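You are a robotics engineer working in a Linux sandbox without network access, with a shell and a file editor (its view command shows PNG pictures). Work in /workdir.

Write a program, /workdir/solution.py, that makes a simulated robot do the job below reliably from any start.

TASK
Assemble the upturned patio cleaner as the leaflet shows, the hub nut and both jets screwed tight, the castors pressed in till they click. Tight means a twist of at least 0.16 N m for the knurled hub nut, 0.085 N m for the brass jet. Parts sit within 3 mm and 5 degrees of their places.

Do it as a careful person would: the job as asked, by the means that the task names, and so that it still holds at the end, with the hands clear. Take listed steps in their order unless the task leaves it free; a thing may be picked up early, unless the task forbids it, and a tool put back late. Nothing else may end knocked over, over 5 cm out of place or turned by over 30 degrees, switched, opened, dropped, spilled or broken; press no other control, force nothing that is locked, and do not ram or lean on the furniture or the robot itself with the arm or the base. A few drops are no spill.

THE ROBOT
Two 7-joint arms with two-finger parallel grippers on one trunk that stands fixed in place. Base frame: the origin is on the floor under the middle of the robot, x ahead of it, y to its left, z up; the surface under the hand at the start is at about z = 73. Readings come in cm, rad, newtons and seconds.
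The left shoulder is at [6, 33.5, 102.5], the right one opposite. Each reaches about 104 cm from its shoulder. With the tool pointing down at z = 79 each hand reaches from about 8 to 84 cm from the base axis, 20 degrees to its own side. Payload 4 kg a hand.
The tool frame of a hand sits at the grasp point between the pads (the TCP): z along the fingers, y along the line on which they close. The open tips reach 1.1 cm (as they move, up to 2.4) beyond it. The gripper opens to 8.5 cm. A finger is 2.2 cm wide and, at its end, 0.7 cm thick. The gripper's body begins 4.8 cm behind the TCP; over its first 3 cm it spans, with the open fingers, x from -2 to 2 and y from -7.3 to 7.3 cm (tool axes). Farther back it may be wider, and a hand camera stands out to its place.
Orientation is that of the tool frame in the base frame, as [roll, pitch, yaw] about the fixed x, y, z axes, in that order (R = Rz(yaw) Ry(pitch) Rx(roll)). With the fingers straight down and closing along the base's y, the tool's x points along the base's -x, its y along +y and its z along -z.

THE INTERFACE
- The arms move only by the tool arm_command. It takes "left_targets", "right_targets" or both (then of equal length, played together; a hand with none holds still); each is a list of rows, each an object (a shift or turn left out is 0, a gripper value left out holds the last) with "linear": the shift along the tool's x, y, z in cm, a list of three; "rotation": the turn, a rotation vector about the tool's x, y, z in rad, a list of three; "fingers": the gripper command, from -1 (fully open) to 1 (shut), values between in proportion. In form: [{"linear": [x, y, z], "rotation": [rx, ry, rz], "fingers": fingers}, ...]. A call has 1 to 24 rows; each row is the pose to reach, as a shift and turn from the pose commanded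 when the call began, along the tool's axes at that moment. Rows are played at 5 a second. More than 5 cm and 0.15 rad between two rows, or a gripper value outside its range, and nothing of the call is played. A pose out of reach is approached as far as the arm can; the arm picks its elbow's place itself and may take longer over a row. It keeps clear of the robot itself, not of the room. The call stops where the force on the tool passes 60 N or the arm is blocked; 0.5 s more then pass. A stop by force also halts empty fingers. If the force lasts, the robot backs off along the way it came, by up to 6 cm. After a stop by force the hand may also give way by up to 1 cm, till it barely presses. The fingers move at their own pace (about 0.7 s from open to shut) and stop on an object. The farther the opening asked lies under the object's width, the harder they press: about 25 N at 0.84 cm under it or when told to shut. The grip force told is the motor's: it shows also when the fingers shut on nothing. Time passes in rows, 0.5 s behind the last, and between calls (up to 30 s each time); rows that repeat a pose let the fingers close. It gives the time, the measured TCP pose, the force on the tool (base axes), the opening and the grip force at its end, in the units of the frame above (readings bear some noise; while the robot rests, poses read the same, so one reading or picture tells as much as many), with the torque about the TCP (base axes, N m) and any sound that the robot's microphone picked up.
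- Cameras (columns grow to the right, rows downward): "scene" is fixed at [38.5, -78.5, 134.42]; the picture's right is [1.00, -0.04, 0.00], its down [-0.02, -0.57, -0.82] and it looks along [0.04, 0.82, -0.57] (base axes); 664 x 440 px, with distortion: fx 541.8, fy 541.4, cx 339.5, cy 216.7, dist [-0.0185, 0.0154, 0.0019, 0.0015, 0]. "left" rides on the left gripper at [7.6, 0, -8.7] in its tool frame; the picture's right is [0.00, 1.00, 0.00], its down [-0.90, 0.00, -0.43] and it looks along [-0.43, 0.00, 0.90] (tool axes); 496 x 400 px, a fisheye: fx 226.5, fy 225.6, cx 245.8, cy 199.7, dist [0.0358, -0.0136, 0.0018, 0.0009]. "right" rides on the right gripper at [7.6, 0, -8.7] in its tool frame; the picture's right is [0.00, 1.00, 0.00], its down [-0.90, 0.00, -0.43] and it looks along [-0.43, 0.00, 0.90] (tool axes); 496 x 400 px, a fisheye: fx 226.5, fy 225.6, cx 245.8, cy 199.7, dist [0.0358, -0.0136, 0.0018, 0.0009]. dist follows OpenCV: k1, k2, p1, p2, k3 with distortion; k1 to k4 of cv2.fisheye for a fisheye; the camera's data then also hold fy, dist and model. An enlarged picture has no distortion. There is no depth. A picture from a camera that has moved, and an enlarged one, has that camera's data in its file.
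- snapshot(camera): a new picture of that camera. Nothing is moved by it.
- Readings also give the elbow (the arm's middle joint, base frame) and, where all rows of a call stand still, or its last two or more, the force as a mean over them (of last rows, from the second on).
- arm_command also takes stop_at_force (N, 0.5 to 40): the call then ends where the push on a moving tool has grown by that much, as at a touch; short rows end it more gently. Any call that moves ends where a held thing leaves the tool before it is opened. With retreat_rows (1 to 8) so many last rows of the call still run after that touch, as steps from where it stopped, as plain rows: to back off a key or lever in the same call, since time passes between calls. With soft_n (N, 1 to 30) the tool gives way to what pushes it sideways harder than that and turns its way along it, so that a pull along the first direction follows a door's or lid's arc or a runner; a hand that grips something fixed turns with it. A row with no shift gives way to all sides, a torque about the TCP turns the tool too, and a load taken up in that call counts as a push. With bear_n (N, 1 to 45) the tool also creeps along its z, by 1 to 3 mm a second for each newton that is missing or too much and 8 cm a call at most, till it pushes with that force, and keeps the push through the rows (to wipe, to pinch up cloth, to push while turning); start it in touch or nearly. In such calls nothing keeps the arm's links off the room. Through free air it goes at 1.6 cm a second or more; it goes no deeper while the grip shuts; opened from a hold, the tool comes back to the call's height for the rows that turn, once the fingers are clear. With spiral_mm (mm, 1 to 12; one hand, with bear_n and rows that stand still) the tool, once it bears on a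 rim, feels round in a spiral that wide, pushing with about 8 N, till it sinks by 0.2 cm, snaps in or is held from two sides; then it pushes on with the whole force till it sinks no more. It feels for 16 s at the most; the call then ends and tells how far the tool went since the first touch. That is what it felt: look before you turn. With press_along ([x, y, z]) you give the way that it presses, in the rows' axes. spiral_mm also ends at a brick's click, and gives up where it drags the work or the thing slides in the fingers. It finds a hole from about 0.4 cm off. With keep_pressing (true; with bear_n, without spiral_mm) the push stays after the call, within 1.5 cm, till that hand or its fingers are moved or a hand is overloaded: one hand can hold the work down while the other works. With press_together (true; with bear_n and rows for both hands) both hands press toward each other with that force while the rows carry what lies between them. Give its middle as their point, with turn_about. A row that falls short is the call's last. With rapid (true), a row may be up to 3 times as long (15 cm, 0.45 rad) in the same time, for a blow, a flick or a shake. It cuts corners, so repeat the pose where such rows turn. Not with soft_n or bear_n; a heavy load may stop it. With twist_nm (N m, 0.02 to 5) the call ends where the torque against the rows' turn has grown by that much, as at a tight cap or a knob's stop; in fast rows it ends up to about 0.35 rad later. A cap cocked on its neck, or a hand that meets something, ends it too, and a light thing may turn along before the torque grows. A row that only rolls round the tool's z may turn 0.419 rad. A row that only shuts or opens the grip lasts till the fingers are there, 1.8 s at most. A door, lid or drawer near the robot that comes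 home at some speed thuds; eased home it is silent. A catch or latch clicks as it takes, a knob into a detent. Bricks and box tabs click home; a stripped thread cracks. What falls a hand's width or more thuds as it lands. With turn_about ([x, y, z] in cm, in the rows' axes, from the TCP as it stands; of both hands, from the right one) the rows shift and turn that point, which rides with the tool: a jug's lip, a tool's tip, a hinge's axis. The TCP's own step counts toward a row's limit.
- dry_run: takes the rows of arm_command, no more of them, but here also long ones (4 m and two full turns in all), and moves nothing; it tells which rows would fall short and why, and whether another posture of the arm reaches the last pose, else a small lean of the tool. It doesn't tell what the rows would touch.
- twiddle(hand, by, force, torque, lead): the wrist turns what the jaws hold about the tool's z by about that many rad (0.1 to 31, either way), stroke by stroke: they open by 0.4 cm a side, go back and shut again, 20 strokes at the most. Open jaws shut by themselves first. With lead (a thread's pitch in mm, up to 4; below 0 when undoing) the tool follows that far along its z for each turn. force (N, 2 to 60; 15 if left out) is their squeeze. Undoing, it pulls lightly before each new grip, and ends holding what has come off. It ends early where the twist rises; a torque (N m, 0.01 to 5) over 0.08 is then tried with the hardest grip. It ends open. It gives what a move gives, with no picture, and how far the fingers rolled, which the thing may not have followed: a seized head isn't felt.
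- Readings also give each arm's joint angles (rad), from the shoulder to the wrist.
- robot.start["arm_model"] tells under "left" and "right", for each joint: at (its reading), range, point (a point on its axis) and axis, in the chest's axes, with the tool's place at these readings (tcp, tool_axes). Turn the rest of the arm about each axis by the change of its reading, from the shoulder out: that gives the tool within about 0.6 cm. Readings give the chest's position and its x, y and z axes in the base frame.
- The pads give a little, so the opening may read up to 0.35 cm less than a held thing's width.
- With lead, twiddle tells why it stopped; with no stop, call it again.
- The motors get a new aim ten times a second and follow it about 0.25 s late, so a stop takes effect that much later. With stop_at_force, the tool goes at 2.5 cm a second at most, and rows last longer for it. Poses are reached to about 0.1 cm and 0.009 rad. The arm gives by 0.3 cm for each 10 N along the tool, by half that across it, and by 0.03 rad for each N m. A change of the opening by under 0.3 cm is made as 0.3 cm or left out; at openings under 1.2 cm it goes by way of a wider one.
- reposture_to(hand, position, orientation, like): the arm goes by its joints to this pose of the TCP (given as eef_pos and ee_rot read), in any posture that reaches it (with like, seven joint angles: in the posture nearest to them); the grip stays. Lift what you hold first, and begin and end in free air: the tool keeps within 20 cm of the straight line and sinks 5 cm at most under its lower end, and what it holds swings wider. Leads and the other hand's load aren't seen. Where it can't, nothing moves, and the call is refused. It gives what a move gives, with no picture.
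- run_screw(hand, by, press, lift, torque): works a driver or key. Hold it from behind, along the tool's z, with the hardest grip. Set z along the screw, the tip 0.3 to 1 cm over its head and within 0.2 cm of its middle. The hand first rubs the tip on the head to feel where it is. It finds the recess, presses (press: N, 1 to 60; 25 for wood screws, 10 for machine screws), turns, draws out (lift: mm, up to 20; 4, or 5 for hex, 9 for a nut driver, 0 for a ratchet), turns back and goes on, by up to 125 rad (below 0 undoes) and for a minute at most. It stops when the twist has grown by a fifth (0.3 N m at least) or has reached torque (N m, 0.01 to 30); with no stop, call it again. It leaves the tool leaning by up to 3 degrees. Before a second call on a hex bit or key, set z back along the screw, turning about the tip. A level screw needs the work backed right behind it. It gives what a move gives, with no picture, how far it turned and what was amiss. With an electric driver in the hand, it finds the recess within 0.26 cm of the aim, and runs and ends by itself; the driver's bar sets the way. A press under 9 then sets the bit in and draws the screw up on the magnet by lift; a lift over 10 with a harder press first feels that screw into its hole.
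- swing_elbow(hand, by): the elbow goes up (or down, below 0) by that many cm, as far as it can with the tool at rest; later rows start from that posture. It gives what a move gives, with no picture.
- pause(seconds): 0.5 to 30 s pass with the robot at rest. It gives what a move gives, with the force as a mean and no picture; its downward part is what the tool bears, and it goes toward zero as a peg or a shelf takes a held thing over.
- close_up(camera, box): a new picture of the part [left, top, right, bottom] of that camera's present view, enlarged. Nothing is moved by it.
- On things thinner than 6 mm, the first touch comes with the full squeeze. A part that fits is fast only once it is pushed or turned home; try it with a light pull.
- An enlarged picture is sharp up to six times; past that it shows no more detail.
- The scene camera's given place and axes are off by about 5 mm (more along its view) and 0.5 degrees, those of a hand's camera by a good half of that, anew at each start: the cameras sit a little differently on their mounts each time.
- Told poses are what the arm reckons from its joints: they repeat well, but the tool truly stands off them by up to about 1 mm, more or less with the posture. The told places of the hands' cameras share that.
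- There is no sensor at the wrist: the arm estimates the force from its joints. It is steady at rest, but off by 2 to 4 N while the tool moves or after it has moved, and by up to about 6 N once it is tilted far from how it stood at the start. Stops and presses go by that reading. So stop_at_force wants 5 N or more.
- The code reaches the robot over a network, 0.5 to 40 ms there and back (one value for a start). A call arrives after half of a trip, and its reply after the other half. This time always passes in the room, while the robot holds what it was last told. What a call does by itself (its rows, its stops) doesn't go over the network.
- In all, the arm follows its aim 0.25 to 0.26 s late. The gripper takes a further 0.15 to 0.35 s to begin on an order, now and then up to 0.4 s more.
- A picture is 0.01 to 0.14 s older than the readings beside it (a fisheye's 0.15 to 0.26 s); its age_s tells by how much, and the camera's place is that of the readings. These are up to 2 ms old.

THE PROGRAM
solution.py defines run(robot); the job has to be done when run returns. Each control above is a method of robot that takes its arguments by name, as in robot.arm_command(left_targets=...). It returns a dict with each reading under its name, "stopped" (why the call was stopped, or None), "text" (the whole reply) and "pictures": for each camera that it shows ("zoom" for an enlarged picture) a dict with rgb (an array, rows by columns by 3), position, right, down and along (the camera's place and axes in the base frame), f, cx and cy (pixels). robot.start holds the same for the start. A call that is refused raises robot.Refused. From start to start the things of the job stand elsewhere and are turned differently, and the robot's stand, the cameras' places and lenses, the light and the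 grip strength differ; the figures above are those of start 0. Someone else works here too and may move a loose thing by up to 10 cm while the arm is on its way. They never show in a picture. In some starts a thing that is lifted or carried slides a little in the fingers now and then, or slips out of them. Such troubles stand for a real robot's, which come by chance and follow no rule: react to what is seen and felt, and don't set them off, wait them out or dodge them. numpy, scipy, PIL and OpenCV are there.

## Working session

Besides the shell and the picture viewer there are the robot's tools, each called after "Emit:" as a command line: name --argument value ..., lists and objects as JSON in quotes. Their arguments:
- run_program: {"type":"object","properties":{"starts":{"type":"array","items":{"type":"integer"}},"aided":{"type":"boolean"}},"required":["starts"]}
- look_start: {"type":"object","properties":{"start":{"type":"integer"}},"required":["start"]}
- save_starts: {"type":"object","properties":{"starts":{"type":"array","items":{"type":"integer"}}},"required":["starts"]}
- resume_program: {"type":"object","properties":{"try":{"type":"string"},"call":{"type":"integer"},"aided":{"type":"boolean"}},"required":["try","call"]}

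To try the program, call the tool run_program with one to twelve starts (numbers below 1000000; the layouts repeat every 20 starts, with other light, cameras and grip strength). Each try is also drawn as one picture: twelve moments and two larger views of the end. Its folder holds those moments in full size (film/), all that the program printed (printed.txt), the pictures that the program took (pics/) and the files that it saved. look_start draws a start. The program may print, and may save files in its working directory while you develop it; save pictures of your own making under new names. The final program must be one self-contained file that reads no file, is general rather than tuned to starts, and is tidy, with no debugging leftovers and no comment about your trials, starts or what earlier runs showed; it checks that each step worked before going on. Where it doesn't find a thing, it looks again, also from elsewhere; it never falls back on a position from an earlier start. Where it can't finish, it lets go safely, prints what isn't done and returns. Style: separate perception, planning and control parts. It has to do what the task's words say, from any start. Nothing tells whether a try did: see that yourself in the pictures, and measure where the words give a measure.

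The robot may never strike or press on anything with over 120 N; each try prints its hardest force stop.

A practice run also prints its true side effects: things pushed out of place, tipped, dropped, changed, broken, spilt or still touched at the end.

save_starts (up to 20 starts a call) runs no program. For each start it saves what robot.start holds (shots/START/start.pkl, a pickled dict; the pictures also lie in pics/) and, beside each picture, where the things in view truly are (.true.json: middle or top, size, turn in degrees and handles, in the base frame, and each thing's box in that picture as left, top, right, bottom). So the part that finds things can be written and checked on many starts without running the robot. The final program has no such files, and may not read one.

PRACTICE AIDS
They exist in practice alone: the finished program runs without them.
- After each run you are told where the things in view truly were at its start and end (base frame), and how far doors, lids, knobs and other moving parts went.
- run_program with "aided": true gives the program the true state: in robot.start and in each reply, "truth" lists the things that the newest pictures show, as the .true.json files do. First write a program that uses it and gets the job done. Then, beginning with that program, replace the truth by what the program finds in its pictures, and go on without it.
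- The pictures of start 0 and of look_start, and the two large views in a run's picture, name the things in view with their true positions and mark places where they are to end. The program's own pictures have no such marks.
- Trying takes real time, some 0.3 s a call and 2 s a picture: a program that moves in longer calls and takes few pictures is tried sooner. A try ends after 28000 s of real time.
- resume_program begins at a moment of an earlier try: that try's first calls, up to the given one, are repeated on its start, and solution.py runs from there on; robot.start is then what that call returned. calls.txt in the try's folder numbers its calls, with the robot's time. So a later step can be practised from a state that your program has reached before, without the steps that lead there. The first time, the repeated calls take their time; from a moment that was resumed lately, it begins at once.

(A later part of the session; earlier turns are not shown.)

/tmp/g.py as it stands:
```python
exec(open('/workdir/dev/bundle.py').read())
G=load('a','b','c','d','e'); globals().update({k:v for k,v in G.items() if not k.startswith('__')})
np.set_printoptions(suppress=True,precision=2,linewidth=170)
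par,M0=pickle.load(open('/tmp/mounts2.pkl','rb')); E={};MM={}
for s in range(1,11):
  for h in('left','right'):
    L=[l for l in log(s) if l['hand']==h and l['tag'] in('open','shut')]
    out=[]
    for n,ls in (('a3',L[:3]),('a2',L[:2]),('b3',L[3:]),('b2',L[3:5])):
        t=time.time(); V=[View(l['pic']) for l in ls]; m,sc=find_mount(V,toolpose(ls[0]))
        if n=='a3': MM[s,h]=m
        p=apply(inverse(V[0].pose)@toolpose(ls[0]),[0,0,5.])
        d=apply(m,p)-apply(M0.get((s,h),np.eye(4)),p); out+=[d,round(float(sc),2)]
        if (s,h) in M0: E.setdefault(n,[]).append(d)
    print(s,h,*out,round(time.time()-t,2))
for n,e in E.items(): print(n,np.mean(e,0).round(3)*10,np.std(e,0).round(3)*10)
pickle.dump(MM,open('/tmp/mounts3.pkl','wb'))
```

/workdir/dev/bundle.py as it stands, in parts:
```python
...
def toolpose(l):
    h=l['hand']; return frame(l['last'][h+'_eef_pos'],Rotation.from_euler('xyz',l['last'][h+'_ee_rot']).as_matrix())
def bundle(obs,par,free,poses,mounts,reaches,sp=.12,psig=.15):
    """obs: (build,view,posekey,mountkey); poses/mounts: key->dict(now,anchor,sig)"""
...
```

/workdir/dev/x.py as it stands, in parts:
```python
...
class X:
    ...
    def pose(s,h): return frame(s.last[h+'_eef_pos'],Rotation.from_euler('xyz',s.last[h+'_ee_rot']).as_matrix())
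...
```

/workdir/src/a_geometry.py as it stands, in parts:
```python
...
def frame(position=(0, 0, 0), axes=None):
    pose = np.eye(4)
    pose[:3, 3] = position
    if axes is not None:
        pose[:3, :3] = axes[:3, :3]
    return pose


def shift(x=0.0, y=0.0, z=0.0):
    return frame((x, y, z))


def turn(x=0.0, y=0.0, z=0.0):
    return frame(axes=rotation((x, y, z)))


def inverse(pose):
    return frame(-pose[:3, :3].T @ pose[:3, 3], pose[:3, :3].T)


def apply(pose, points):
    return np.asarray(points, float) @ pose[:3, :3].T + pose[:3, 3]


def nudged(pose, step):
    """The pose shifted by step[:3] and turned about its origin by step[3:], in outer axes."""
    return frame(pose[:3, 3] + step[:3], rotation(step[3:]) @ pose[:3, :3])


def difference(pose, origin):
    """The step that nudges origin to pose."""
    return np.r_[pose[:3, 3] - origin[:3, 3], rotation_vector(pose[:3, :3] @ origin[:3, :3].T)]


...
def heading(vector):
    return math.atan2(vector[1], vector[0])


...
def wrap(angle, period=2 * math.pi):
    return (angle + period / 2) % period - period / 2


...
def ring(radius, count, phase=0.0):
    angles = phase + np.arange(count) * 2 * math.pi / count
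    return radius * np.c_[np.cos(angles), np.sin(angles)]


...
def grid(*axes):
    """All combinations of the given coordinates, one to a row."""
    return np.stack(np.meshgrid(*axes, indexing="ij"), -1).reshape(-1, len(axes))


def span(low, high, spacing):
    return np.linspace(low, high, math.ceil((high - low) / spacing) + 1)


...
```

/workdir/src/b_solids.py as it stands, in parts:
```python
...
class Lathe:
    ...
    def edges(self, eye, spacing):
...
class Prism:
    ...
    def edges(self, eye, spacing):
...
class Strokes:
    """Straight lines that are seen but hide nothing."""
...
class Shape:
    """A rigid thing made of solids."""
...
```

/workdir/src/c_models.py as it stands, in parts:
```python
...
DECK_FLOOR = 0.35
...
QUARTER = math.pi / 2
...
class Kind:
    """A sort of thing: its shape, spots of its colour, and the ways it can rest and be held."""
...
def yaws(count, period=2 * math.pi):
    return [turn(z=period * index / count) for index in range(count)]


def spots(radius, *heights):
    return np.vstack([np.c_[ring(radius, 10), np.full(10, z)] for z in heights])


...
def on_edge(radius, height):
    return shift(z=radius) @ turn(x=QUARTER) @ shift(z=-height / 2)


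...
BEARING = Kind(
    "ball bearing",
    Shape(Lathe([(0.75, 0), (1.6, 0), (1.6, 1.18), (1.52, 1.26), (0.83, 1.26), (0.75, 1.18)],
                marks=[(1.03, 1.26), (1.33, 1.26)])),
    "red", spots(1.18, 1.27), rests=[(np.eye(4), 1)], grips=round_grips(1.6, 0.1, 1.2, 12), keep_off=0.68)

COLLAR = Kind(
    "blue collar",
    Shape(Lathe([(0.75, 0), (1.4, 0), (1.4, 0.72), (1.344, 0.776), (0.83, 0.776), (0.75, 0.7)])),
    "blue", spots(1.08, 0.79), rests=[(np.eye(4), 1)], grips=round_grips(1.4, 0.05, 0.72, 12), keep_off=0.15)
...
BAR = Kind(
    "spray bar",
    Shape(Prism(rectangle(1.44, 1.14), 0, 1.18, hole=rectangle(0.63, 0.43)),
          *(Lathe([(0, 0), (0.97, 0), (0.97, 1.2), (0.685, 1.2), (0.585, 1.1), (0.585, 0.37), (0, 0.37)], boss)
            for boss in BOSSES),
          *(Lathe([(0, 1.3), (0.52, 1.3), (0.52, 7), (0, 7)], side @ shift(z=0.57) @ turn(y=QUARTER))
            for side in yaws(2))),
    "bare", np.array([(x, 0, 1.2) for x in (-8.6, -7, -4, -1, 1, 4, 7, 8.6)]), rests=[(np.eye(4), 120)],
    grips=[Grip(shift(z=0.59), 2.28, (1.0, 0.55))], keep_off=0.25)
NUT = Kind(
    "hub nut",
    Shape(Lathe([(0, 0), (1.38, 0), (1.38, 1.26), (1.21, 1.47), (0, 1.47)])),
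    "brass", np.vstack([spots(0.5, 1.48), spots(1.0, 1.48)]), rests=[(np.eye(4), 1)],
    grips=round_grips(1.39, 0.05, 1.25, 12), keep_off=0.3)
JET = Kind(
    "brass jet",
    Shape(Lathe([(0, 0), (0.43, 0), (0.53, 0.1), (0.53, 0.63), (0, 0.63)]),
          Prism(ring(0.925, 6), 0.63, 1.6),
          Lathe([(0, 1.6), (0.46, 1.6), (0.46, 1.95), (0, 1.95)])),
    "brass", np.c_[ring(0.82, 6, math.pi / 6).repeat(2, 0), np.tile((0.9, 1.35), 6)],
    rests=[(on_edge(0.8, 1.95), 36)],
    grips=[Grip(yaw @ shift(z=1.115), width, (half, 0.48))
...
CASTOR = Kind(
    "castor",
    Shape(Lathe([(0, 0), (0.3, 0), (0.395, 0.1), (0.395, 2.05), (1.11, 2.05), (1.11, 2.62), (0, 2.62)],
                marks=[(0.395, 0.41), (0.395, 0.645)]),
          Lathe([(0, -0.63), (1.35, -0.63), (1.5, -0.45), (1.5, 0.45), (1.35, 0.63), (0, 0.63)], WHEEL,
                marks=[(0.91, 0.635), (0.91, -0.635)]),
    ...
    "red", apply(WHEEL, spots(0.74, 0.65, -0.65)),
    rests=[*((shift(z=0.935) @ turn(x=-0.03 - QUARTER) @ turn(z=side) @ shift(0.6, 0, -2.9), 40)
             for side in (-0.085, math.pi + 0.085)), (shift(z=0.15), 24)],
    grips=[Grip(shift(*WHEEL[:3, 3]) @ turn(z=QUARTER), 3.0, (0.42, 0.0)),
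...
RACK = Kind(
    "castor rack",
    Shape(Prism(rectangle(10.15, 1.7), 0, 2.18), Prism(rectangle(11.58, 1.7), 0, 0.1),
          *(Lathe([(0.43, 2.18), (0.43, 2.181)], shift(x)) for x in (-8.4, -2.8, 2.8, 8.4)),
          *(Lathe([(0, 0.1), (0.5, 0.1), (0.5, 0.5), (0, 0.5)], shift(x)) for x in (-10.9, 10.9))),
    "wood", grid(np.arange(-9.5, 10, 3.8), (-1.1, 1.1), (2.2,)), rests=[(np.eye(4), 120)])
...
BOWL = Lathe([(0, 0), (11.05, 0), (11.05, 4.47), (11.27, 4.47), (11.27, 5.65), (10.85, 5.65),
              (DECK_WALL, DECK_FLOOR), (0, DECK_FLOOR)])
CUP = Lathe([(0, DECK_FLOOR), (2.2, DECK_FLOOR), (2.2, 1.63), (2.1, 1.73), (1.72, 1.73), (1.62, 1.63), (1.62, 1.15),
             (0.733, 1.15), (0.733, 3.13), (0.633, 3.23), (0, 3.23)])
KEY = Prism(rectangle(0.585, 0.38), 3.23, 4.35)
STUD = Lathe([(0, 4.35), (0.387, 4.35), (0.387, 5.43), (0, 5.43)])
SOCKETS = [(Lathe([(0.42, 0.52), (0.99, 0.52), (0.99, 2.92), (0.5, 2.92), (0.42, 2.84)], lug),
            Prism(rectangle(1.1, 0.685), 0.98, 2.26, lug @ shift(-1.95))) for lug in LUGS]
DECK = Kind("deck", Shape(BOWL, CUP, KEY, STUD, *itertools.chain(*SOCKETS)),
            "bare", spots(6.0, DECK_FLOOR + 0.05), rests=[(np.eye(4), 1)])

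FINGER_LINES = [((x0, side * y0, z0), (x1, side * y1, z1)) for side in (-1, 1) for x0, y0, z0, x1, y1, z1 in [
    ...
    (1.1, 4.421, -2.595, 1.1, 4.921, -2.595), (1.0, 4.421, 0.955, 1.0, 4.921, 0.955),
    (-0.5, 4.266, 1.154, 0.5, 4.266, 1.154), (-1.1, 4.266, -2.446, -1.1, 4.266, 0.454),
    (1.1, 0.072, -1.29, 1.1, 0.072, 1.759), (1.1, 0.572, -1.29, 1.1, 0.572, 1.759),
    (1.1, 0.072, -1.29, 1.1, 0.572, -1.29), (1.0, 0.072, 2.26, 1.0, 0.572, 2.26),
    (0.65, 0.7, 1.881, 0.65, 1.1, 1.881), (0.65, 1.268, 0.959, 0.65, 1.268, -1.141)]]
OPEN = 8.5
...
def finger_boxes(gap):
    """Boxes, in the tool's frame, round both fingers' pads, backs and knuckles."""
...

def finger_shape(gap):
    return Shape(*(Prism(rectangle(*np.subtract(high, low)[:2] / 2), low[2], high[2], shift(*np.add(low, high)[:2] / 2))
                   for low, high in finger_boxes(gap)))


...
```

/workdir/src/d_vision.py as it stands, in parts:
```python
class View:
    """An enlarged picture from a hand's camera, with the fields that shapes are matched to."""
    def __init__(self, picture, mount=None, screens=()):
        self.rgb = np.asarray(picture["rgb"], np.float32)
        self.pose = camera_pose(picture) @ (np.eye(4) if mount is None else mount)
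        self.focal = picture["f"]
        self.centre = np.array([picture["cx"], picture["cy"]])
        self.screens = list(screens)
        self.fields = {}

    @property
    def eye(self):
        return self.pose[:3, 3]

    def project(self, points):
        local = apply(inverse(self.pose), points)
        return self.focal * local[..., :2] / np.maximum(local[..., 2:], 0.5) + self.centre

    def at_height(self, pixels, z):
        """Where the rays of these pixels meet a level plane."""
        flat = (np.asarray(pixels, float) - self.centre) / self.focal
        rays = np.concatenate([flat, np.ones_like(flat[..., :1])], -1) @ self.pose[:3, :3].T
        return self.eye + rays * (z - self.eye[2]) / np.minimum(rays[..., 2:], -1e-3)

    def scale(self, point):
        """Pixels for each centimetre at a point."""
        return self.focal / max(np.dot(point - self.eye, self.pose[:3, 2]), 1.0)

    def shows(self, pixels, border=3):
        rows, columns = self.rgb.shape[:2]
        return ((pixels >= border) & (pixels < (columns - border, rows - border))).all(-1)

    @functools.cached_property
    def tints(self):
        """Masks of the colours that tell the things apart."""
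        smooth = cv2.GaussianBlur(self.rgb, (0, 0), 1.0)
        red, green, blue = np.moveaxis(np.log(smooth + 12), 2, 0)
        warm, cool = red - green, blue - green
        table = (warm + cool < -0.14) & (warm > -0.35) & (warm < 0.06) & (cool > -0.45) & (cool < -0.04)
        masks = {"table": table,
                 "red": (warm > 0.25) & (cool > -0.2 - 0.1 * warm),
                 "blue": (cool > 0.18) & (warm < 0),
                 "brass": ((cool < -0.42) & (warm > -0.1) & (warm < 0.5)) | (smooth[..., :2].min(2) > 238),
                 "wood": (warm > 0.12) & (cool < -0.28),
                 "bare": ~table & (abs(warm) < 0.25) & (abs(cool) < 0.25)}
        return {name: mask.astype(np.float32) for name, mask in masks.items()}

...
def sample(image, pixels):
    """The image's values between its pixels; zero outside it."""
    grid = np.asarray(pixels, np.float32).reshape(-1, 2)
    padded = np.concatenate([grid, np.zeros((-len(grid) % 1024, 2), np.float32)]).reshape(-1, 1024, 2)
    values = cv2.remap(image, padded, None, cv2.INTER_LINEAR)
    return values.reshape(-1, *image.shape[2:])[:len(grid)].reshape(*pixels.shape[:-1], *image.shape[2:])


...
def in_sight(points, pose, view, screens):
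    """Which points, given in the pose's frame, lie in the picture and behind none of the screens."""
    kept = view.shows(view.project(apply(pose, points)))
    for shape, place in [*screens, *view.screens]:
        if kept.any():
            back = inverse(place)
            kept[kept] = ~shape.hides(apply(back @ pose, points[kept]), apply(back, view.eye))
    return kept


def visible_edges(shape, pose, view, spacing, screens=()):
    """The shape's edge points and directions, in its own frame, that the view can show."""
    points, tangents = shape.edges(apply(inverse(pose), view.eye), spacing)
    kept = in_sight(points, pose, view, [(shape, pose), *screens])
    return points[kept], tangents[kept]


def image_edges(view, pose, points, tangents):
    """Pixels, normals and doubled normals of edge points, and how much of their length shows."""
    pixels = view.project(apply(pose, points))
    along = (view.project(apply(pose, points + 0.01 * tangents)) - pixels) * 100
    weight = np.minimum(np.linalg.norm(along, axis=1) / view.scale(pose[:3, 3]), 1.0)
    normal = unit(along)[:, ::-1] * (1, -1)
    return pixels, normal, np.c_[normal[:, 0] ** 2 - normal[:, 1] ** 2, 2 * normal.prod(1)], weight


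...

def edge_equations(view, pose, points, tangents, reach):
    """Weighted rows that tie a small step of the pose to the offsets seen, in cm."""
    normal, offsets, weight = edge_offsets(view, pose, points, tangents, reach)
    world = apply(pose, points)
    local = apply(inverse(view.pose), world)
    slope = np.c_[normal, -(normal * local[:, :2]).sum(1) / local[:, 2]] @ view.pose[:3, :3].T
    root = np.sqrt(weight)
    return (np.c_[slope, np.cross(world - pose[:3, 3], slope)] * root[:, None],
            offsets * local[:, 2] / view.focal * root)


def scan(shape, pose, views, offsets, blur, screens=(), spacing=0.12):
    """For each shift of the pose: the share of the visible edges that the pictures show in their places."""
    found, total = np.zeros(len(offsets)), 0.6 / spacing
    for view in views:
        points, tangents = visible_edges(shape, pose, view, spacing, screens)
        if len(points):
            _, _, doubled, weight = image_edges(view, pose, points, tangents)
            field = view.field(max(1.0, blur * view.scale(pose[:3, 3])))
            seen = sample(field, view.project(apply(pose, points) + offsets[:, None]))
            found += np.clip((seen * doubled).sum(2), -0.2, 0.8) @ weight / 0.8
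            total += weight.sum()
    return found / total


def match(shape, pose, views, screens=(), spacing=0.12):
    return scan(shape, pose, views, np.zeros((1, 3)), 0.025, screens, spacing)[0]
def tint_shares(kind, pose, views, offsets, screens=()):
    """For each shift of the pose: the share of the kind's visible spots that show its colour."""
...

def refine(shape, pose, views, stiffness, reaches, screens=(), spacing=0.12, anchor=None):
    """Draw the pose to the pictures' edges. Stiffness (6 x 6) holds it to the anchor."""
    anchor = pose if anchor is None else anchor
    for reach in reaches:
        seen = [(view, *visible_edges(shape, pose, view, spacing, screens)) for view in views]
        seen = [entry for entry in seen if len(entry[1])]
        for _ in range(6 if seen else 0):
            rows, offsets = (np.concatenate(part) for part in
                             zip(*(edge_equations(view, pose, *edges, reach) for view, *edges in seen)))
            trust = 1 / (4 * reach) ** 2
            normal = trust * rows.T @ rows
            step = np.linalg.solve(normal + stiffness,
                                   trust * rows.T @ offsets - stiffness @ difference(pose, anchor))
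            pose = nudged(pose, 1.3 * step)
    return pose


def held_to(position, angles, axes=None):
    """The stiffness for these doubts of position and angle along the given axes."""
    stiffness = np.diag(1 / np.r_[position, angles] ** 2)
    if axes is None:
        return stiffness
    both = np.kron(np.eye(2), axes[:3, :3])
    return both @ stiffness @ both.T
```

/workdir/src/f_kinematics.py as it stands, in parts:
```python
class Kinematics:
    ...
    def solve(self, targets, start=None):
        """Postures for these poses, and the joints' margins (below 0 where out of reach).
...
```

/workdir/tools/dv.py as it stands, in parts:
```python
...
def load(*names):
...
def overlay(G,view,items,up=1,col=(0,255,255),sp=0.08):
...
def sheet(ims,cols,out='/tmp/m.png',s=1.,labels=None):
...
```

```bash
cd /workdir && head -c 200 src/d_vision.py | cat -A | head -5; head -c 100 src/b_solids.py | cat -A | head -3; head -c 100 src/f_kinematics.py | cat -A | head -3; python3 - <<'E'
s=open('src/d_vision.py').read()
s='''

# ======================================================================================
# Perception: matching shapes to pictures
# ======================================================================================

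def camera_pose(picture):
    axes = np.c_[picture["right"], picture["down"], picture["along"]]
    return frame(picture["position"], Rotation.from_matrix(axes).as_matrix())


'''+s.lstrip()
open('src/d_vision.py','w').write(s)
E
python3 /tmp/g.py
```

```text
class View:$
    """An enlarged picture from a hand's camera, with the fields that shapes are matched to."""$
$
    def __init__(self, picture, mount=None, screens=()):$
        self.rgb = np.asarray(pictclass Section:$
    """A filled plane figure that tells quickly whether points lie in it."""$
$
class Kinematics:$
    """One arm's joints. All methods work on many postures at once."""$
$
1 left [-0.02 -0.    0.06] 0.62 [-0.02 -0.01  0.07] 0.64 [-0.02 -0.    0.06] 0.66 [-0.02 -0.    0.07] 0.7 0.39
1 right [ 0.    0.02 -0.04] 0.67 [ 0.    0.38 -0.76] 0.59 [-0.   -0.02  0.03] 0.66 [-0.   -0.03  0.04] 0.71 0.43
2 left [-0.01 -0.02  0.04] 0.61 [-0.01 -0.03  0.05] 0.68 [-0.01 -0.04  0.03] 0.64 [-0.02 -0.05  0.04] 0.71 0.42
2 right [0.01 0.01 0.08] 0.57 [0.01 0.   0.09] 0.6 [-0.01 -0.01  0.04] 0.61 [-0.01 -0.01  0.05] 0.67 0.44
3 left [0.03 0.   0.04] 0.62 [0.03 0.   0.05] 0.68 [ 0.01  0.02 -0.03] 0.65 [ 0.01  0.02 -0.03] 0.73 0.45
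3 right [ 0.07  0.3  -0.38] 0.61 [ 0.08  0.27 -0.33] 0.68 [ 0.14  0.28 -0.35] 0.63 [ 0.15  0.27 -0.33] 0.68 0.4
4 left [ 0.01 -0.    0.04] 0.6 [ 0.   -0.    0.03] 0.66 [ 0.01 -0.02 -0.  ] 0.66 [ 0.   -0.02 -0.  ] 0.69 0.4
4 right [-0.01  0.04 -0.01] 0.62 [-0.    0.02  0.  ] 0.65 [-0.   -0.01  0.06] 0.62 [-0.   -0.02  0.07] 0.68 0.42
5 left [-0.02  0.03  0.03] 0.66 [-0.03  0.03  0.02] 0.69 [-0.01  0.02  0.03] 0.66 [-0.02  0.04  0.01] 0.71 0.39
5 right [0.01 0.02 0.02] 0.65 [0.02 0.01 0.03] 0.71 [ 0.01 -0.02 -0.02] 0.68 [ 0.   -0.02 -0.02] 0.72 0.39
6 left [ 0.01 -0.01  0.04] 0.63 [ 0.02  0.64 -1.3 ] 0.42 [-0.01 -0.03 -0.03] 0.67 [-0.02 -0.02 -0.04] 0.73 0.39
6 right [-0.   -0.01  0.05] 0.6 [ 0.   -0.02  0.06] 0.68 [ 0.01 -0.04  0.04] 0.65 [ 0.01 -0.05  0.06] 0.7 0.42
7 left [-0.02  0.73 -1.39] 0.46 [0.   0.01 0.03] 0.67 [-0.03 -0.04  0.01] 0.68 [-0.02 -0.04 -0.  ] 0.72 0.39
7 right [-0.01  0.03  0.07] 0.63 [-0.02  0.02  0.07] 0.67 [-0.01 -0.02  0.05] 0.67 [-0.01 -0.02  0.05] 0.72 0.42
8 left [-0.02 -0.02  0.01] 0.62 [-0.03 -0.02  0.01] 0.71 [-0.02 -0.05 -0.  ] 0.66 [-0.03 -0.05 -0.  ] 0.73 0.39
8 right [-0.04  0.02 -0.02] 0.59 [-0.03  0.67 -1.28] 0.33 [ 0.01 -0.03  0.04] 0.66 [-0.02 -0.03  0.04] 0.71 0.38
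9 left [-0.01  0.02  0.04] 0.64 [0.   0.02 0.04] 0.7 [ 0.02 -0.02  0.03] 0.67 [ 0.02 -0.02  0.03] 0.73 0.42
9 right [-0.03 -0.01  0.01] 0.61 [-0.03 -0.01  0.01] 0.66 [ 0.   -0.02  0.03] 0.65 [ 0.   -0.02  0.04] 0.7 0.4
10 left [0.   0.01 0.05] 0.64 [-0.    0.01  0.04] 0.69 [-0.03 -0.03  0.01] 0.67 [-0.03 -0.03  0.01] 0.72 0.39
10 right [0.01 0.04 0.05] 0.63 [-0.03  0.04  0.03] 0.66 [-0.    0.    0.02] 0.65 [-0.    0.01  0.01] 0.7 0.4
a3 [-0.05  0.47 -0.45] [0.17 1.61 3.19]
a2 [-0.06  0.93 -1.42] [0.18 2.1  4.32]
b3 [-0.05 -0.18  0.21] [0.13 0.18 0.27]
b2 [-0.09 -0.2   0.23] [0.14 0.22 0.32]
```

```bash
cd /workdir && cat > /tmp/g2.py <<'E'
exec(open('/workdir/dev/bundle.py').read())
G=load('a','b','c','d','e'); globals().update({k:v for k,v in G.items() if not k.startswith('__')})
MM=pickle.load(open('/tmp/mounts3.pkl','rb'))
L=[l for l in log(4) if l['hand']=='left' and l['tag'] in('open','shut')]
sheet([overlay(G,View(l['pic'],MM[4,'left']),[(Shape(Strokes(FINGER_LINES)),toolpose(l))]) for l in L[:3]],3)
E
python3 /tmp/g2.py
```

```text
(no output)
```

View /tmp/m.png

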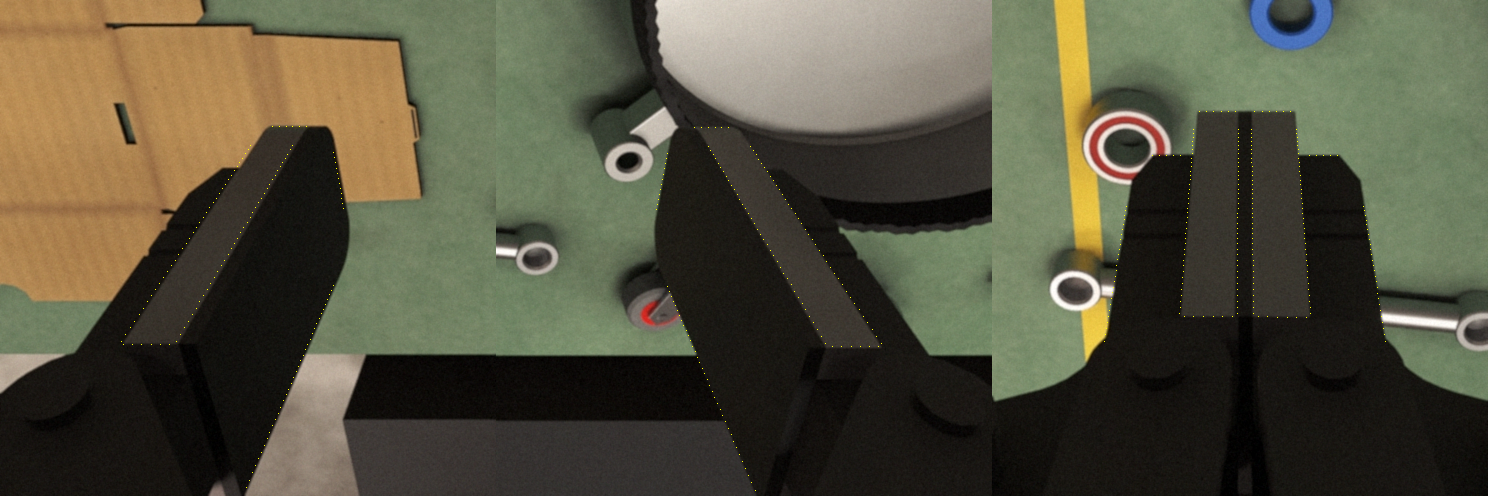

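```bash
cd /workdir && python3 - <<'E'
s=open('src/d_vision.py').read()
s=s.replace('''    def scale(self, point):
        """Pixels for each centimetre at a point."""
        return self.focal / max(np.dot(point - self.eye, self.pose[:3, 2]), 1.0)''','''    def scale(self, pose, points):
        """Pixels for each centimetre at the middle of some points in a pose's frame."""
        return self.focal / max(np.dot(apply(pose, points.mean(0)) - self.eye, self.pose[:3, 2]), 1.0)''')
s=s.replace("view.scale(pose[:3, 3])","view.scale(pose, points)")
open('src/d_vision.py','w').write(s)
E
python3 /tmp/g.py | cut -c1-150
```

```text
1 left [-0.01 -0.   -0.  ] 0.96 [-0.01 -0.    0.  ] 0.94 [-0.01  0.01  0.01] 0.95 [-0.01  0.01  0.01] 0.96 0.14
1 right [ 0.   -0.   -0.02] 0.95 [ 0.   -0.   -0.02] 0.95 [-0.   -0.    0.02] 0.96 [-0.   -0.    0.02] 0.97 0.15
2 left [-0.   -0.01 -0.  ] 0.96 [-0.   -0.02  0.  ] 0.96 [-0.   -0.02 -0.01] 0.95 [-0.01 -0.03 -0.01] 0.96 0.15
2 right [0.01 0.   0.01] 0.94 [0.01 0.   0.01] 0.93 [-0.01 -0.   -0.01] 0.96 [-0.   -0.   -0.01] 0.96 0.16
3 left [0.01 0.01 0.02] 0.96 [0.02 0.01 0.02] 0.96 [-0.    0.03 -0.05] 0.96 [ 0.    0.03 -0.05] 0.95 0.14
3 right [ 0.07  0.33 -0.47] 0.88 [ 0.06  0.28 -0.38] 0.93 [ 0.12  0.29 -0.39] 0.94 [ 0.13  0.28 -0.37] 0.91 0.16
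4 left [ 0.   -0.01  0.  ] 0.94 [-0.01 -0.01  0.01] 0.95 [ 0.   -0.02 -0.04] 0.95 [-0.   -0.02 -0.04] 0.95 0.13
4 right [-0.    0.02 -0.04] 0.93 [-0.    0.03 -0.04] 0.93 [-0.   -0.01  0.01] 0.95 [-0.   -0.    0.01] 0.94 0.13
5 left [-0.01  0.02 -0.  ] 0.95 [-0.02  0.02  0.  ] 0.94 [-0.    0.01  0.03] 0.91 [-0.01  0.04  0.  ] 0.95 0.14
5 right [0.01 0.   0.03] 0.96 [0.01 0.   0.03] 0.96 [ 0.   -0.01 -0.03] 0.96 [-0.   -0.   -0.04] 0.96 0.15
6 left [ 0.01 -0.01  0.02] 0.96 [ 0.   -0.01  0.02] 0.96 [-0.01 -0.01 -0.04] 0.97 [-0.01 -0.01 -0.05] 0.96 0.14
6 right [-0.01  0.   -0.01] 0.96 [-0.01 -0.01 -0.  ] 0.96 [ 0.01 -0.02  0.  ] 0.96 [ 0.01 -0.02  0.01] 0.96 0.14
7 left [ 0.   -0.    0.03] 0.96 [0.01 0.01 0.03] 0.96 [-0.02 -0.03 -0.02] 0.97 [-0.02 -0.03 -0.02] 0.96 0.14
7 right [-0.01  0.03  0.05] 0.96 [-0.01  0.03  0.05] 0.95 [-0.01 -0.01  0.04] 0.95 [-0.01 -0.01  0.04] 0.95 0.14
8 left [-0.01 -0.01 -0.01] 0.96 [-0.02 -0.01 -0.  ] 0.96 [-0.01 -0.04 -0.02] 0.96 [-0.01 -0.04 -0.02] 0.96 0.14
8 right [-0.05  0.04 -0.09] 0.71 [-0.01  0.   -0.01] 0.95 [ 0.01 -0.01  0.03] 0.85 [-0.02 -0.01  0.03] 0.96 0.14
9 left [-0.    0.03  0.01] 0.96 [0.   0.02 0.02] 0.96 [ 0.02 -0.01  0.03] 0.95 [ 0.02 -0.01  0.03] 0.96 0.13
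9 right [-0.03 -0.01 -0.03] 0.96 [-0.03 -0.01 -0.03] 0.95 [ 0.01 -0.01  0.01] 0.96 [ 0.01 -0.    0.01] 0.96 0.14
10 left [-0.    0.01  0.02] 0.96 [-0.    0.01  0.03] 0.96 [-0.01 -0.01 -0.01] 0.97 [-0.02 -0.01 -0.02] 0.96 0.14
10 right [-0.02  0.01  0.02] 0.61 [-0.02  0.02  0.02] 0.93 [ 0.    0.01 -0.01] 0.95 [ 0.01  0.01 -0.01] 0.95 0.15
a3 [-0.06  0.07  0.01] [0.14 0.16 0.3 ]
a2 [-0.05  0.04  0.07] [0.12 0.15 0.2 ]
b3 [-0.02 -0.08 -0.03] [0.1  0.15 0.25]
b2 [-0.04 -0.06 -0.05] [0.12 0.19 0.26]
```

```bash
cd /workdir && python3 - <<'E'
s=open('src/c_models.py').read()
s=s.replace('''(-1.1, 4.266, -2.446, -1.1, 4.266, 0.454),
    (1.1, 0.072, -1.29, 1.1, 0.072, 1.759), (1.1, 0.572, -1.29, 1.1, 0.572, 1.759),
    (1.1, 0.072, -1.29, 1.1, 0.572, -1.29), (1.0, 0.072, 2.26, 1.0, 0.572, 2.26),
    (0.65, 0.7, 1.881, 0.65, 1.1, 1.881), (0.65, 1.268, 0.959, 0.65, 1.268, -1.141)]]''','''(-1.1, 4.266, -2.446, -1.1, 4.266, 0.454)]]''')
s=s.replace("rests=[(np.eye(4), 1)]","rests=[np.eye(4)]").replace("rests=[(np.eye(4), 120)]","rests=yaws(60, math.pi)")
s=s.replace("rests=[(on_edge(0.8, 1.95), 36)]","rests=all_round(on_edge(0.8, 1.95), 30)")
s=s.replace('''    rests=[*((shift(z=0.935) @ turn(x=-0.03 - QUARTER) @ turn(z=side) @ shift(0.6, 0, -2.9), 40)
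             for side in (-0.085, math.pi + 0.085)), (shift(z=0.15), 24)],''','''    rests=[*itertools.chain(*(all_round(shift(z=0.935) @ turn(x=-0.03 - QUARTER) @ turn(z=side) @ shift(0.6, 0, -2.9), 36)
                              for side in (-0.085, math.pi + 0.085))), *all_round(shift(z=0.15), 24)],''')
s=s.replace('''def spots(''','''def all_round(rest, count):
    return [yaw @ rest for yaw in yaws(count)]


def spots(''')
s=s.replace('''DECK = Kind("deck", Shape(BOWL, CUP, KEY, STUD, *itertools.chain(*SOCKETS)),
            "bare", spots(6.0, DECK_FLOOR + 0.05), rests=[np.eye(4)])''','''DECK = Kind("deck", Shape(BOWL, CUP, KEY, STUD, *itertools.chain(*SOCKETS)),
            "bare", spots(6.0, DECK_FLOOR + 0.05), rests=yaws(45, QUARTER))
ROUND_OF_DECK = dataclasses.replace(DECK, shape=Shape(BOWL, CUP), rests=[np.eye(4)])''')
open('src/c_models.py','w').write(s)
E
cat >> src/e_perception.py <<'E'


@dataclasses.dataclass(eq=False)
class Thing:
    kind: Kind
    pose: np.ndarray
    score: float = 1.0

    @property
    def middle(self):
        return apply(self.pose, self.kind.middle)

    @property
    def screen(self):
        return self.kind.shape, self.pose

    def away(self, point):
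        """The level distance of its middle from a point."""
        return math.hypot(*(self.middle - point)[:2])


def best_views(views, point, count):
    """The views that show a point, the largest and steepest first."""
    showing = [view for view in views if view.shows(view.project(point), 12)]
    return sorted(showing, key=lambda view: math.hypot(*(view.eye - point)[:2]) / view.focal)[:count]


def settle(kind, pose, views, screens=(), reaches=(0.15, 0.1, 0.06, 0.04, 0.025), doubt=0.4):
    """The resting thing that the pictures show at or near this pose."""
    stiffness = held_to((doubt, doubt, 0.02 + kind.wobble), (kind.wobble, kind.wobble, 0.3))
    spacing = min(0.3, 0.05 * kind.radius)
    pose = refine(kind.shape, pose, views, stiffness, reaches, screens, spacing, pivot=kind.middle)
    tinted = tint_shares(kind, pose, views, np.zeros((1, 3)), screens)[0]
    return Thing(kind, pose, match(kind.shape, pose, views, screens, spacing) * min(1.0, tinted / 0.5))


def search(kind, views, tiles, reach, screens=(), count=2):
    """Things of a kind that rest within reach of the tiles' centres, the surest first."""
    steps = span(-reach, reach, 0.2 if kind.radius < 5 else 0.3)
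    offsets = grid(steps, steps, [0.0])
    around = grid(*[span(-reach - 1.5, reach + 1.5, 0.25)] * 2, [1.2])
    guesses = []
    for centre in tiles:
        near = best_views(views, centre, count)
        if sum(sample(view.tints[kind.tint], view.project(centre + around)).sum() for view in near) < 4:
            continue
        for rest in kind.rests:
            pose = shift(*centre) @ rest
            likely = offsets[tint_shares(kind, pose, near, offsets) > (0.35 if kind.radius < 5 else 0.6)]
            if len(likely):
                scores = scan(kind.shape, pose, near, likely, 0.16, spacing=min(0.6, 0.1 * kind.radius))
                guesses.append(Thing(kind, shift(*likely[scores.argmax()]) @ pose, scores.max()))
    tried, found = [], []
    for guess in sorted(guesses, key=lambda thing: -thing.score):
        rivals = [other for other in tried if other.away(guess.middle) < 0.7 * kind.radius]
        if guess.score > 0.2 and len(tried) < 60 and len(rivals) < 6 and all(
                guess.score > 0.7 * other.score for other in rivals):
            tried.append(guess)
            found.append(settle(kind, guess.pose, best_views(views, guess.middle, count + 1), screens))
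    return distinct(found)


def distinct(things):
    """The surest first, and none that overlaps a surer one."""
    kept = []
    for thing in sorted(things, key=lambda thing: -thing.score):
        if all(thing.away(other.middle) > min(2.0, thing.kind.radius) for other in kept):
            kept.append(thing)
    return kept


def find_deck(views, tiles):
    for round_of in search(ROUND_OF_DECK, views, tiles, 4.0, count=4)[:1]:
        for deck in search(DECK, views, [round_of.pose[:3, 3]], 0.0, count=4)[:1]:
            return deck
    return None
E
python3 - <<'E'
s=open('/workdir/src/d_vision.py').read()
a=s.index('def edge_equations'); b=s.index('def scan(')
s=s[:a]+s[a:b].replace("def edge_equations(view, pose, points, tangents, reach):","def edge_equations(view, pose, points, tangents, reach):")+s[b:]
a=s.index('def refine('); b=s.index('def held_to')
s=s[:a]+'''def refine(shape, pose, views, stiffness, reaches, screens=(), spacing=0.12, anchor=None, pivot=(0, 0, 0)):
    """Draw the pose to the pictures' edges. Stiffness (6 x 6, about the pivot) holds it to the anchor."""
    anchor = (pose if anchor is None else anchor) @ shift(*pivot)
    for reach in reaches:
        seen = [(view, *visible_edges(shape, pose, view, spacing, screens)) for view in views]
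        seen = [(view, points - pivot, tangents) for view, points, tangents in seen if len(points)]
        pose = pose @ shift(*pivot)
        for _ in range(6 if seen else 0):
            rows, offsets = (np.concatenate(part) for part in
                             zip(*(edge_equations(view, pose, *edges, reach) for view, *edges in seen)))
            trust = 1 / (4 * reach) ** 2
            step = np.linalg.solve(trust * rows.T @ rows + stiffness,
                                   trust * rows.T @ offsets - stiffness @ difference(pose, anchor))
            pose = nudged(pose, 1.3 * step)
        pose = pose @ inverse(shift(*pivot))
    return pose


'''+s[b:]
open('/workdir/src/d_vision.py','w').write(s)
E
cat > dev/off.py <<'E'
import sys; sys.path.insert(0,'/workdir/tools')
from dv import *; from logs import log
G=load('a','b','c','d','e'); globals().update({k:v for k,v in G.items() if not k.startswith('__')})
np.set_printoptions(suppress=True,precision=2,linewidth=170)
def toolpose(l):
    h=l['hand']; return frame(l['last'][h+'_eef_pos'],Rotation.from_euler('xyz',l['last'][h+'_ee_rot']).as_matrix())
MM=pickle.load(open('/tmp/mounts3.pkl','rb'))
NAMES={'ball bearing':BEARING,'seal collar':COLLAR,'knurled hub nut':NUT,'patio cleaner deck':DECK,'spray bar':BAR,'brass jet':JET,'castor':CASTOR}
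def view(s,l): return View(l['pic'],MM[s,l['hand']],[(finger_shape(l['last'][l['hand']+'_finger_gap']),toolpose(l))])
def truths(s):
    T={}
    for l in log(s):
        for t in l['truth']:
            if t['name'] in NAMES: T[t['name'],round(t['centre'][0]/2),round(t['centre'][1]/2)]=t
    return list(T.values())
E
cat > /tmp/g.py <<'E'
exec(open('/workdir/dev/off.py').read())
for s in map(int,sys.argv[1:]):
    V=[view(s,l) for l in log(s) if l['tag']=='survey']; T=truths(s)
    def rep(k,F,t0):
        o=[]
        for f in F[:7]:
            c=[t for t in T if NAMES[t['name']] is k and f.away(np.array(t['centre']))<1.5]
            if c: o.append(f"{f.score:.2f}({f.away(np.array(c[0]['centre'])):.2f},{math.degrees(wrap(heading(f.pose[:3,0])-math.radians(c[0]['yaw']),math.pi)) if k in(DECK,BAR,JET,CASTOR) else 0:.0f})")
            elif f.score>.2: o.append(f"x{f.score:.2f}@{f.middle[0]:.0f},{f.middle[1]:.0f}")
        print(s,k.name,sum(NAMES[t['name']] is k for t in T),*o,f'{time.time()-t0:.1f}s',flush=True)
    t0=time.time(); d=find_deck(V,grid(np.arange(30,67,8.),np.arange(-24,25,8.),[73.])); rep(DECK,[d],t0)
    for k in (RACK,BEARING,COLLAR,BAR,NUT,JET,CASTOR):
        r=6. if k.radius>5 else 3.
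        t0=time.time(); F=search(k,V,grid(np.arange(20+r,74,2*r),np.arange(-42+r,50,2*r),[73.]),r,[d.screen]); rep(k,F,t0)
E
export OMP_NUM_THREADS=1; python3 /tmp/g.py 1 & python3 /tmp/g.py 4 > /tmp/o4; wait; cat /tmp/o4
```

```text
1 deck 1 0.76(0.06,0) 6.2s
1 castor rack 0 x0.80@47,-8 6.8s
1 ball bearing 1 0.90(0.02,0) x0.22@30,-1 0.4s
1 blue collar 1 0.86(0.06,0) x0.21@52,-41 0.2s
1 spray bar 1 0.62(0.02,-0) x0.29@55,18 x0.27@68,-34 x0.27@53,-37 x0.25@52,26 x0.23@46,20 x0.22@57,32 24.5s
1 hub nut 1 0.82(0.05,0) x0.63@43,-31 x0.59@50,-30 x0.49@36,-30 x0.31@55,42 x0.29@70,45 x0.26@36,42 2.8s
1 brass jet 2 0.46(0.05,1) 0.38(0.18,89) x0.32@54,43 x0.31@36,-30 x0.29@62,36 x0.29@50,-30 x0.27@43,-31 30.6s
1 castor 4 0.62(0.04,-1) 0.61(0.06,-2) 0.58(0.05,1) 0.54(0.20,3) x0.32@31,-16 x0.32@35,-13 x0.31@33,-15 13.9s
4 deck 1 0.62(0.18,1) 6.5s
4 castor rack 0 x0.84@42,-8 x0.55@47,-8 x0.33@65,45 6.2s
4 ball bearing 1 0.91(0.22,0) 0.3s
4 blue collar 1 0.86(0.14,0) 0.4s
4 spray bar 1 0.53(0.33,-1) x0.31@63,-34 x0.29@63,50 x0.29@41,-37 x0.29@48,-37 x0.25@66,-12 x0.25@63,-41 20.4s
4 hub nut 1 0.72(0.21,0) x0.61@45,-30 x0.59@38,-31 x0.42@31,-30 x0.24@31,42 x0.23@25,-1 x0.23@59,5 1.8s
4 brass jet 2 x0.37@35,-1 0.34(0.08,-3) x0.31@38,-31 x0.29@44,-30 x0.29@34,36 x0.29@35,36 x0.28@32,-41 25.1s
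4 castor 4 0.46(0.10,1) 0.43(0.12,3) 0.39(0.54,6) x0.21@31,-8 0.18(0.16,-8) 12.6s
```

```bash
cd /workdir && python3 - <<'E'
s=open('src/d_vision.py').read()
s=s.replace("def __init__(self, picture, mount=None, screens=()):","def __init__(self, picture, mount=None, covers=()):")
s=s.replace('''        self.screens = list(screens)
        self.fields = {}
''','''        self.fields = {}
        self.clear = np.zeros(self.rgb.shape[:2], np.uint8)
        self.clear[3:-3, 3:-3] = 1
        for corners in covers:
            self.paint(self.clear, corners, 0, 0.04)
''')
a=s.index('    def shows('); b=s.index('    @functools.cached_property')
s=s[:a]+'''    def shows(self, points):
        return sample(self.clear, self.project(points)) > 0

    def paint(self, mask, points, value, border):
        """Fill the outline of some points, and a border in cm round it, in a mask of the picture."""
        outline = cv2.convexHull(np.clip(self.project(points), -1e4, 1e4).round().astype(np.int32))
        cv2.fillConvexPoly(mask, outline, value)
        cv2.polylines(mask, [outline], True, value, max(1, round(2 * border * self.scale(np.eye(4), points))))

'''+s[b:]
s=s.replace('''    kept = view.shows(view.project(apply(pose, points)))
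    for shape, place in [*screens, *view.screens]:''','''    kept = view.shows(apply(pose, points))
    for shape, place in screens:''')
s=s.replace('''        masks = {"table": table,''','''        brass = (cool < -0.42) & (warm > -0.1) & (warm < 0.5)
        masks = {"table": table,''').replace('''                 "brass": ((cool < -0.42) & (warm > -0.1) & (warm < 0.5)) | (smooth[..., :2].min(2) > 238),''','''                 "brass": brass,
                 "gleam": brass | (smooth[..., :2].min(2) > 238),''')
open('src/d_vision.py','w').write(s)
s=open('src/c_models.py').read()
s=s.replace('"brass", np.vstack([spots(0.5, 1.48), spots(1.0, 1.48)])','"gleam", spots(0.5, 1.48)')
a=s.index('def finger_shape'); b=s.index('@functools.cache\n')
s=s[:a]+'''def finger_corners(gap):
    return [grid(*zip(low, high)) for low, high in finger_boxes(gap)]


'''+s[b:]
open('src/c_models.py','w').write(s)
s=open('src/e_perception.py').read()
s=s.replace("view.shows(view.project(point), 12)]","view.shows(point + 1.5 * np.c_[ring(1, 4), np.zeros(4)]).all()]")
s=s.replace("math.hypot(*(view.eye - point)[:2]) / view.focal","(10 + math.hypot(*(view.eye - point)[:2])) / view.focal")
s=s.replace("screens=(), count=2):","screens=(), count=1):").replace("guess.middle, count + 1)","guess.middle, count)")
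open('src/e_perception.py','w').write(s)
s=open('dev/off.py').read()
s=s.replace("[(finger_shape(l['last'][l['hand']+'_finger_gap']),toolpose(l))]","[apply(toolpose(l),c) for c in finger_corners(l['last'][l['hand']+'_finger_gap'])]")
open('dev/off.py','w').write(s)
E
cat > /tmp/g2.py <<'E'
exec(open('/workdir/dev/off.py').read())
for s in map(int,sys.argv[1:]):
    R={}; t0=time.time()
    for l in log(s):
        if l['tag'][:3] not in('far','nea'): continue
        name=l['tag'].split(' ',1)[1]; v=view(s,l); c=v.at_height((248,248),74.)
        if name in('leaflet','patio cleaner deck'): continue
        t=min([t for t in l['truth']+[l.get('was',l['truth'][0])] if t['name']==name],key=lambda t:np.linalg.norm(t['centre']-c),default=None)
        if t is None: continue
        c=np.r_[t['centre'][:2],73.]+(.5,-.7,0)
        for k in (BEARING,COLLAR,NUT,JET,CASTOR)+((BAR,) if name=='spray bar' else ()):
            F=search(k,[v],[c],2.)
            if NAMES.get(name) is k:
                f=F[0] if F else None
                R.setdefault(k.name+' '+l['tag'][:3],[]).append('NONE' if f is None else f"{f.score:.2f}({f.away(np.array(t['centre'])):.2f},{math.degrees(wrap(heading(f.pose[:3,0])-math.radians(t['yaw']),math.pi)) if k in(BAR,JET,CASTOR) else 0:.0f})")
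            elif F and F[0].score>.33: R.setdefault('false',[]).append(f"{k.name}<{name}>{F[0].score:.2f}")
    print(s,f'{time.time()-t0:.0f}s',' | '.join(k+' '+' '.join(v) for k,v in sorted(R.items()) if k[:3] in('bra','cas','fal','hub','spr')),flush=True)
E
export OMP_NUM_THREADS=1; python3 /tmp/g2.py 1 2 3 & python3 /tmp/g2.py 4 5 6 > /tmp/o4; wait; cat /tmp/o4
```

```text
1 19s brass jet far 0.71(0.08,-0) 0.73(0.06,-1) | brass jet nea 0.71(0.06,-0) 0.76(0.10,-0) | castor far 0.59(0.16,2) 0.78(0.01,-0) 0.78(0.01,-1) 0.82(0.06,0) | castor nea 0.60(0.20,-1) 0.71(0.04,0) 0.80(0.06,-1) 0.79(0.11,0) | hub nut far 0.72(0.02,0) | hub nut nea 0.77(0.01,0) | spray bar far 0.68(0.04,0) | spray bar nea 0.61(0.07,0)
2 20s brass jet far 0.74(0.06,-0) 0.65(0.04,-0) | brass jet nea 0.78(0.11,-0) 0.72(0.17,0) | castor far 0.85(0.22,-0) 0.84(0.05,0) 0.79(0.03,0) 0.83(0.08,-1) | castor nea 0.73(0.10,-0) 0.76(0.05,-0) 0.68(0.02,0) 0.72(0.11,-1) | false hub nut<seal collar>0.47 hub nut<seal collar>0.39 hub nut<castor>0.48 brass jet<castor>0.37 | hub nut far 0.83(0.29,0) | hub nut nea 0.80(0.19,0) | spray bar far 0.76(0.31,0) | spray bar nea 0.69(0.11,0)
3 23s brass jet far 0.69(0.24,-0) 0.65(0.27,-0) | brass jet nea 0.75(0.14,-0) 0.68(0.11,1) | castor far 0.77(0.06,-0) 0.72(0.26,-0) 0.80(0.20,-1) 0.73(0.22,0) | castor nea 0.75(0.06,-0) 0.66(0.14,-0) 0.71(0.17,-0) 0.73(0.16,0) | hub nut far 0.78(0.06,0) | hub nut nea 0.79(0.07,0) | spray bar far 0.64(0.09,0) | spray bar nea 0.67(0.03,-0)
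4 17s brass jet far 0.59(0.21,-1) 0.70(0.15,-0) | brass jet nea 0.65(0.11,0) 0.74(0.06,-1) | castor far 0.82(0.17,0) 0.69(0.19,-1) 0.65(0.13,-0) 0.70(0.18,0) | castor nea 0.61(0.08,0) 0.69(0.13,-0) 0.62(0.15,-0) 0.72(0.11,0) | hub nut far 0.74(0.18,0) | hub nut nea 0.72(0.16,0) | spray bar far 0.70(0.21,-0) | spray bar nea 0.68(0.15,-0)
5 22s brass jet far 0.74(0.10,0) 0.64(0.09,-0) | brass jet nea 0.76(0.18,0) 0.73(0.10,-1) | castor far 0.78(0.03,-0) 0.72(0.11,-0) 0.81(0.16,-1) 0.82(0.14,-1) 0.62(0.16,-0) | castor nea 0.75(0.08,-0) 0.66(0.17,-1) 0.71(0.14,-1) 0.70(0.12,-0) 0.59(0.08,0) | false hub nut<castor>0.37 hub nut<castor>0.37 | hub nut far 0.80(0.04,0) | hub nut nea 0.72(0.08,0) | spray bar far 0.70(0.09,0) | spray bar nea 0.78(0.04,0)
6 24s brass jet far 0.74(0.22,-1) 0.72(0.28,0) | brass jet nea 0.78(0.29,-0) 0.75(0.15,-0) | castor far 0.77(0.06,-0) 0.79(0.25,-0) 0.81(0.28,0) 0.81(0.19,-1) | castor nea 0.77(0.06,-0) 0.80(0.32,-0) 0.82(0.30,0) 0.75(0.10,-0) | false castor<ball bearing>0.33 | hub nut far 0.77(0.07,0) | hub nut nea 0.78(0.06,0) | spray bar far 0.78(0.12,-0) | spray bar nea 0.73(0.15,-0)
```

```bash
cd /workdir && cat > /tmp/g3.py <<'E'
exec(open('/workdir/dev/off.py').read())
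par,M0=pickle.load(open('/tmp/mounts2.pkl','rb'))
for s in (2,6):
    for h in('left','right'): print(h,difference(MM[s,h],np.eye(4))*(1,1,1,100,100,100),difference(M0[s,h],np.eye(4))*(1,1,1,100,100,100))
    for l in log(s):
        t=l.get('was')
        if not t or 'deck' in t['name']: continue
        k=NAMES[t['name']]; o=[]
        for M in(MM,M0):
            v=View(l['pic'],M[s,l['hand']]); f=search(k,[v],[np.r_[t['centre'][:2],73.]],1.)[0]; e=f.middle-t['centre']
            o+=[e@toolpose(l)[:3,:3],round(f.score,2)]
        print(s,l['hand'],k.name,t['centre'],*o)
E
python3 /tmp/g3.py
```

```text
left [-0.09  0.35 -0.21 -0.13 -0.01  0.05] [-0.07  0.32 -0.2  -0.43 -0.1   0.21]
right [ 0.25  0.29 -0.74 -0.03  0.03 -0.06] [ 0.24  0.29 -0.75  0.    0.06 -0.11]
2 left blue collar [36.6, 25.7, 73.4] [ 0.11 -0.09  0.01] 0.94 [ 0.08 -0.09  0.01] 0.93
2 left spray bar [55.4, 21.9, 73.6] [-0.08 -0.08  0.01] 0.69 [-0.11 -0.08  0.  ] 0.68
2 left ball bearing [46.6, 16.3, 73.6] [ 0.1  -0.04 -0.03] 0.87 [ 0.07 -0.03 -0.03] 0.87
2 left hub nut [30.8, 12.8, 73.7] [ 0.19  0.01 -0.04] 0.8 [ 0.16  0.02 -0.04] 0.8
2 left castor [30.5, 4.8, 74.0] [0.07 0.08 0.03] 0.73 [0.04 0.08 0.03] 0.73
2 right castor [41.6, -26.0, 74.0] [0.04 0.03 0.07] 0.76 [0.05 0.02 0.08] 0.76
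2 right brass jet [33.3, -27.2, 73.8] [0.11 0.01 0.  ] 0.78 [0.11 0.   0.  ] 0.78
2 right brass jet [63.2, -16.3, 73.8] [-0.04  0.17  0.  ] 0.72 [-0.03  0.16  0.  ] 0.72
2 right castor [30.9, -2.5, 74.0] [0.02 0.01 0.06] 0.68 [ 0.03 -0.    0.06] 0.68
2 right castor [29.5, -10.9, 74.0] [0.1  0.03 0.05] 0.72 [0.11 0.03 0.05] 0.72
left [ 0.02 -0.17  0.88  0.04 -0.08  0.04] [ 0.01 -0.18  0.86 -0.09 -0.02  0.06]
right [-0.05  0.23 -0.53 -0.1  -0.02 -0.09] [-0.05  0.21 -0.52 -0.23  0.01 -0.08]
6 left ball bearing [52.6, 24.7, 73.6] [ 0.    0.03 -0.03] 0.89 [-0.01  0.03 -0.03] 0.89
6 left hub nut [65.5, 27.5, 73.7] [-0.06 -0.02 -0.03] 0.78 [-0.07 -0.02 -0.03] 0.78
6 left blue collar [69.1, 18.8, 73.4] [ 0.02 -0.03  0.01] 0.88 [ 0.01 -0.04  0.  ] 0.88
6 left spray bar [36.0, 16.7, 73.6] [0.15 0.03 0.02] 0.73 [0.14 0.03 0.01] 0.73
6 left castor [37.1, 3.2, 74.0] [0.   0.06 0.06] 0.77 [-0.01  0.05  0.05] 0.77
6 right castor [68.2, -0.5, 74.0] [-0.32 -0.03 -0.07] 0.8 [-0.33 -0.02 -0.07] 0.8
6 right castor [68.4, -16.6, 74.0] [-0.28 -0.12 -0.03] 0.82 [-0.28 -0.11 -0.03] 0.82
6 right brass jet [50.4, -15.6, 73.8] [-0.29 -0.03 -0.  ] 0.78 [-0.29 -0.02 -0.  ] 0.78
6 right castor [35.7, -6.1, 74.0] [0.03 0.09 0.  ] 0.75 [0.02 0.1  0.  ] 0.75
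6 right brass jet [40.6, -15.8, 73.8] [ 0.11  0.1  -0.  ] 0.75 [ 0.11  0.11 -0.  ] 0.75
```

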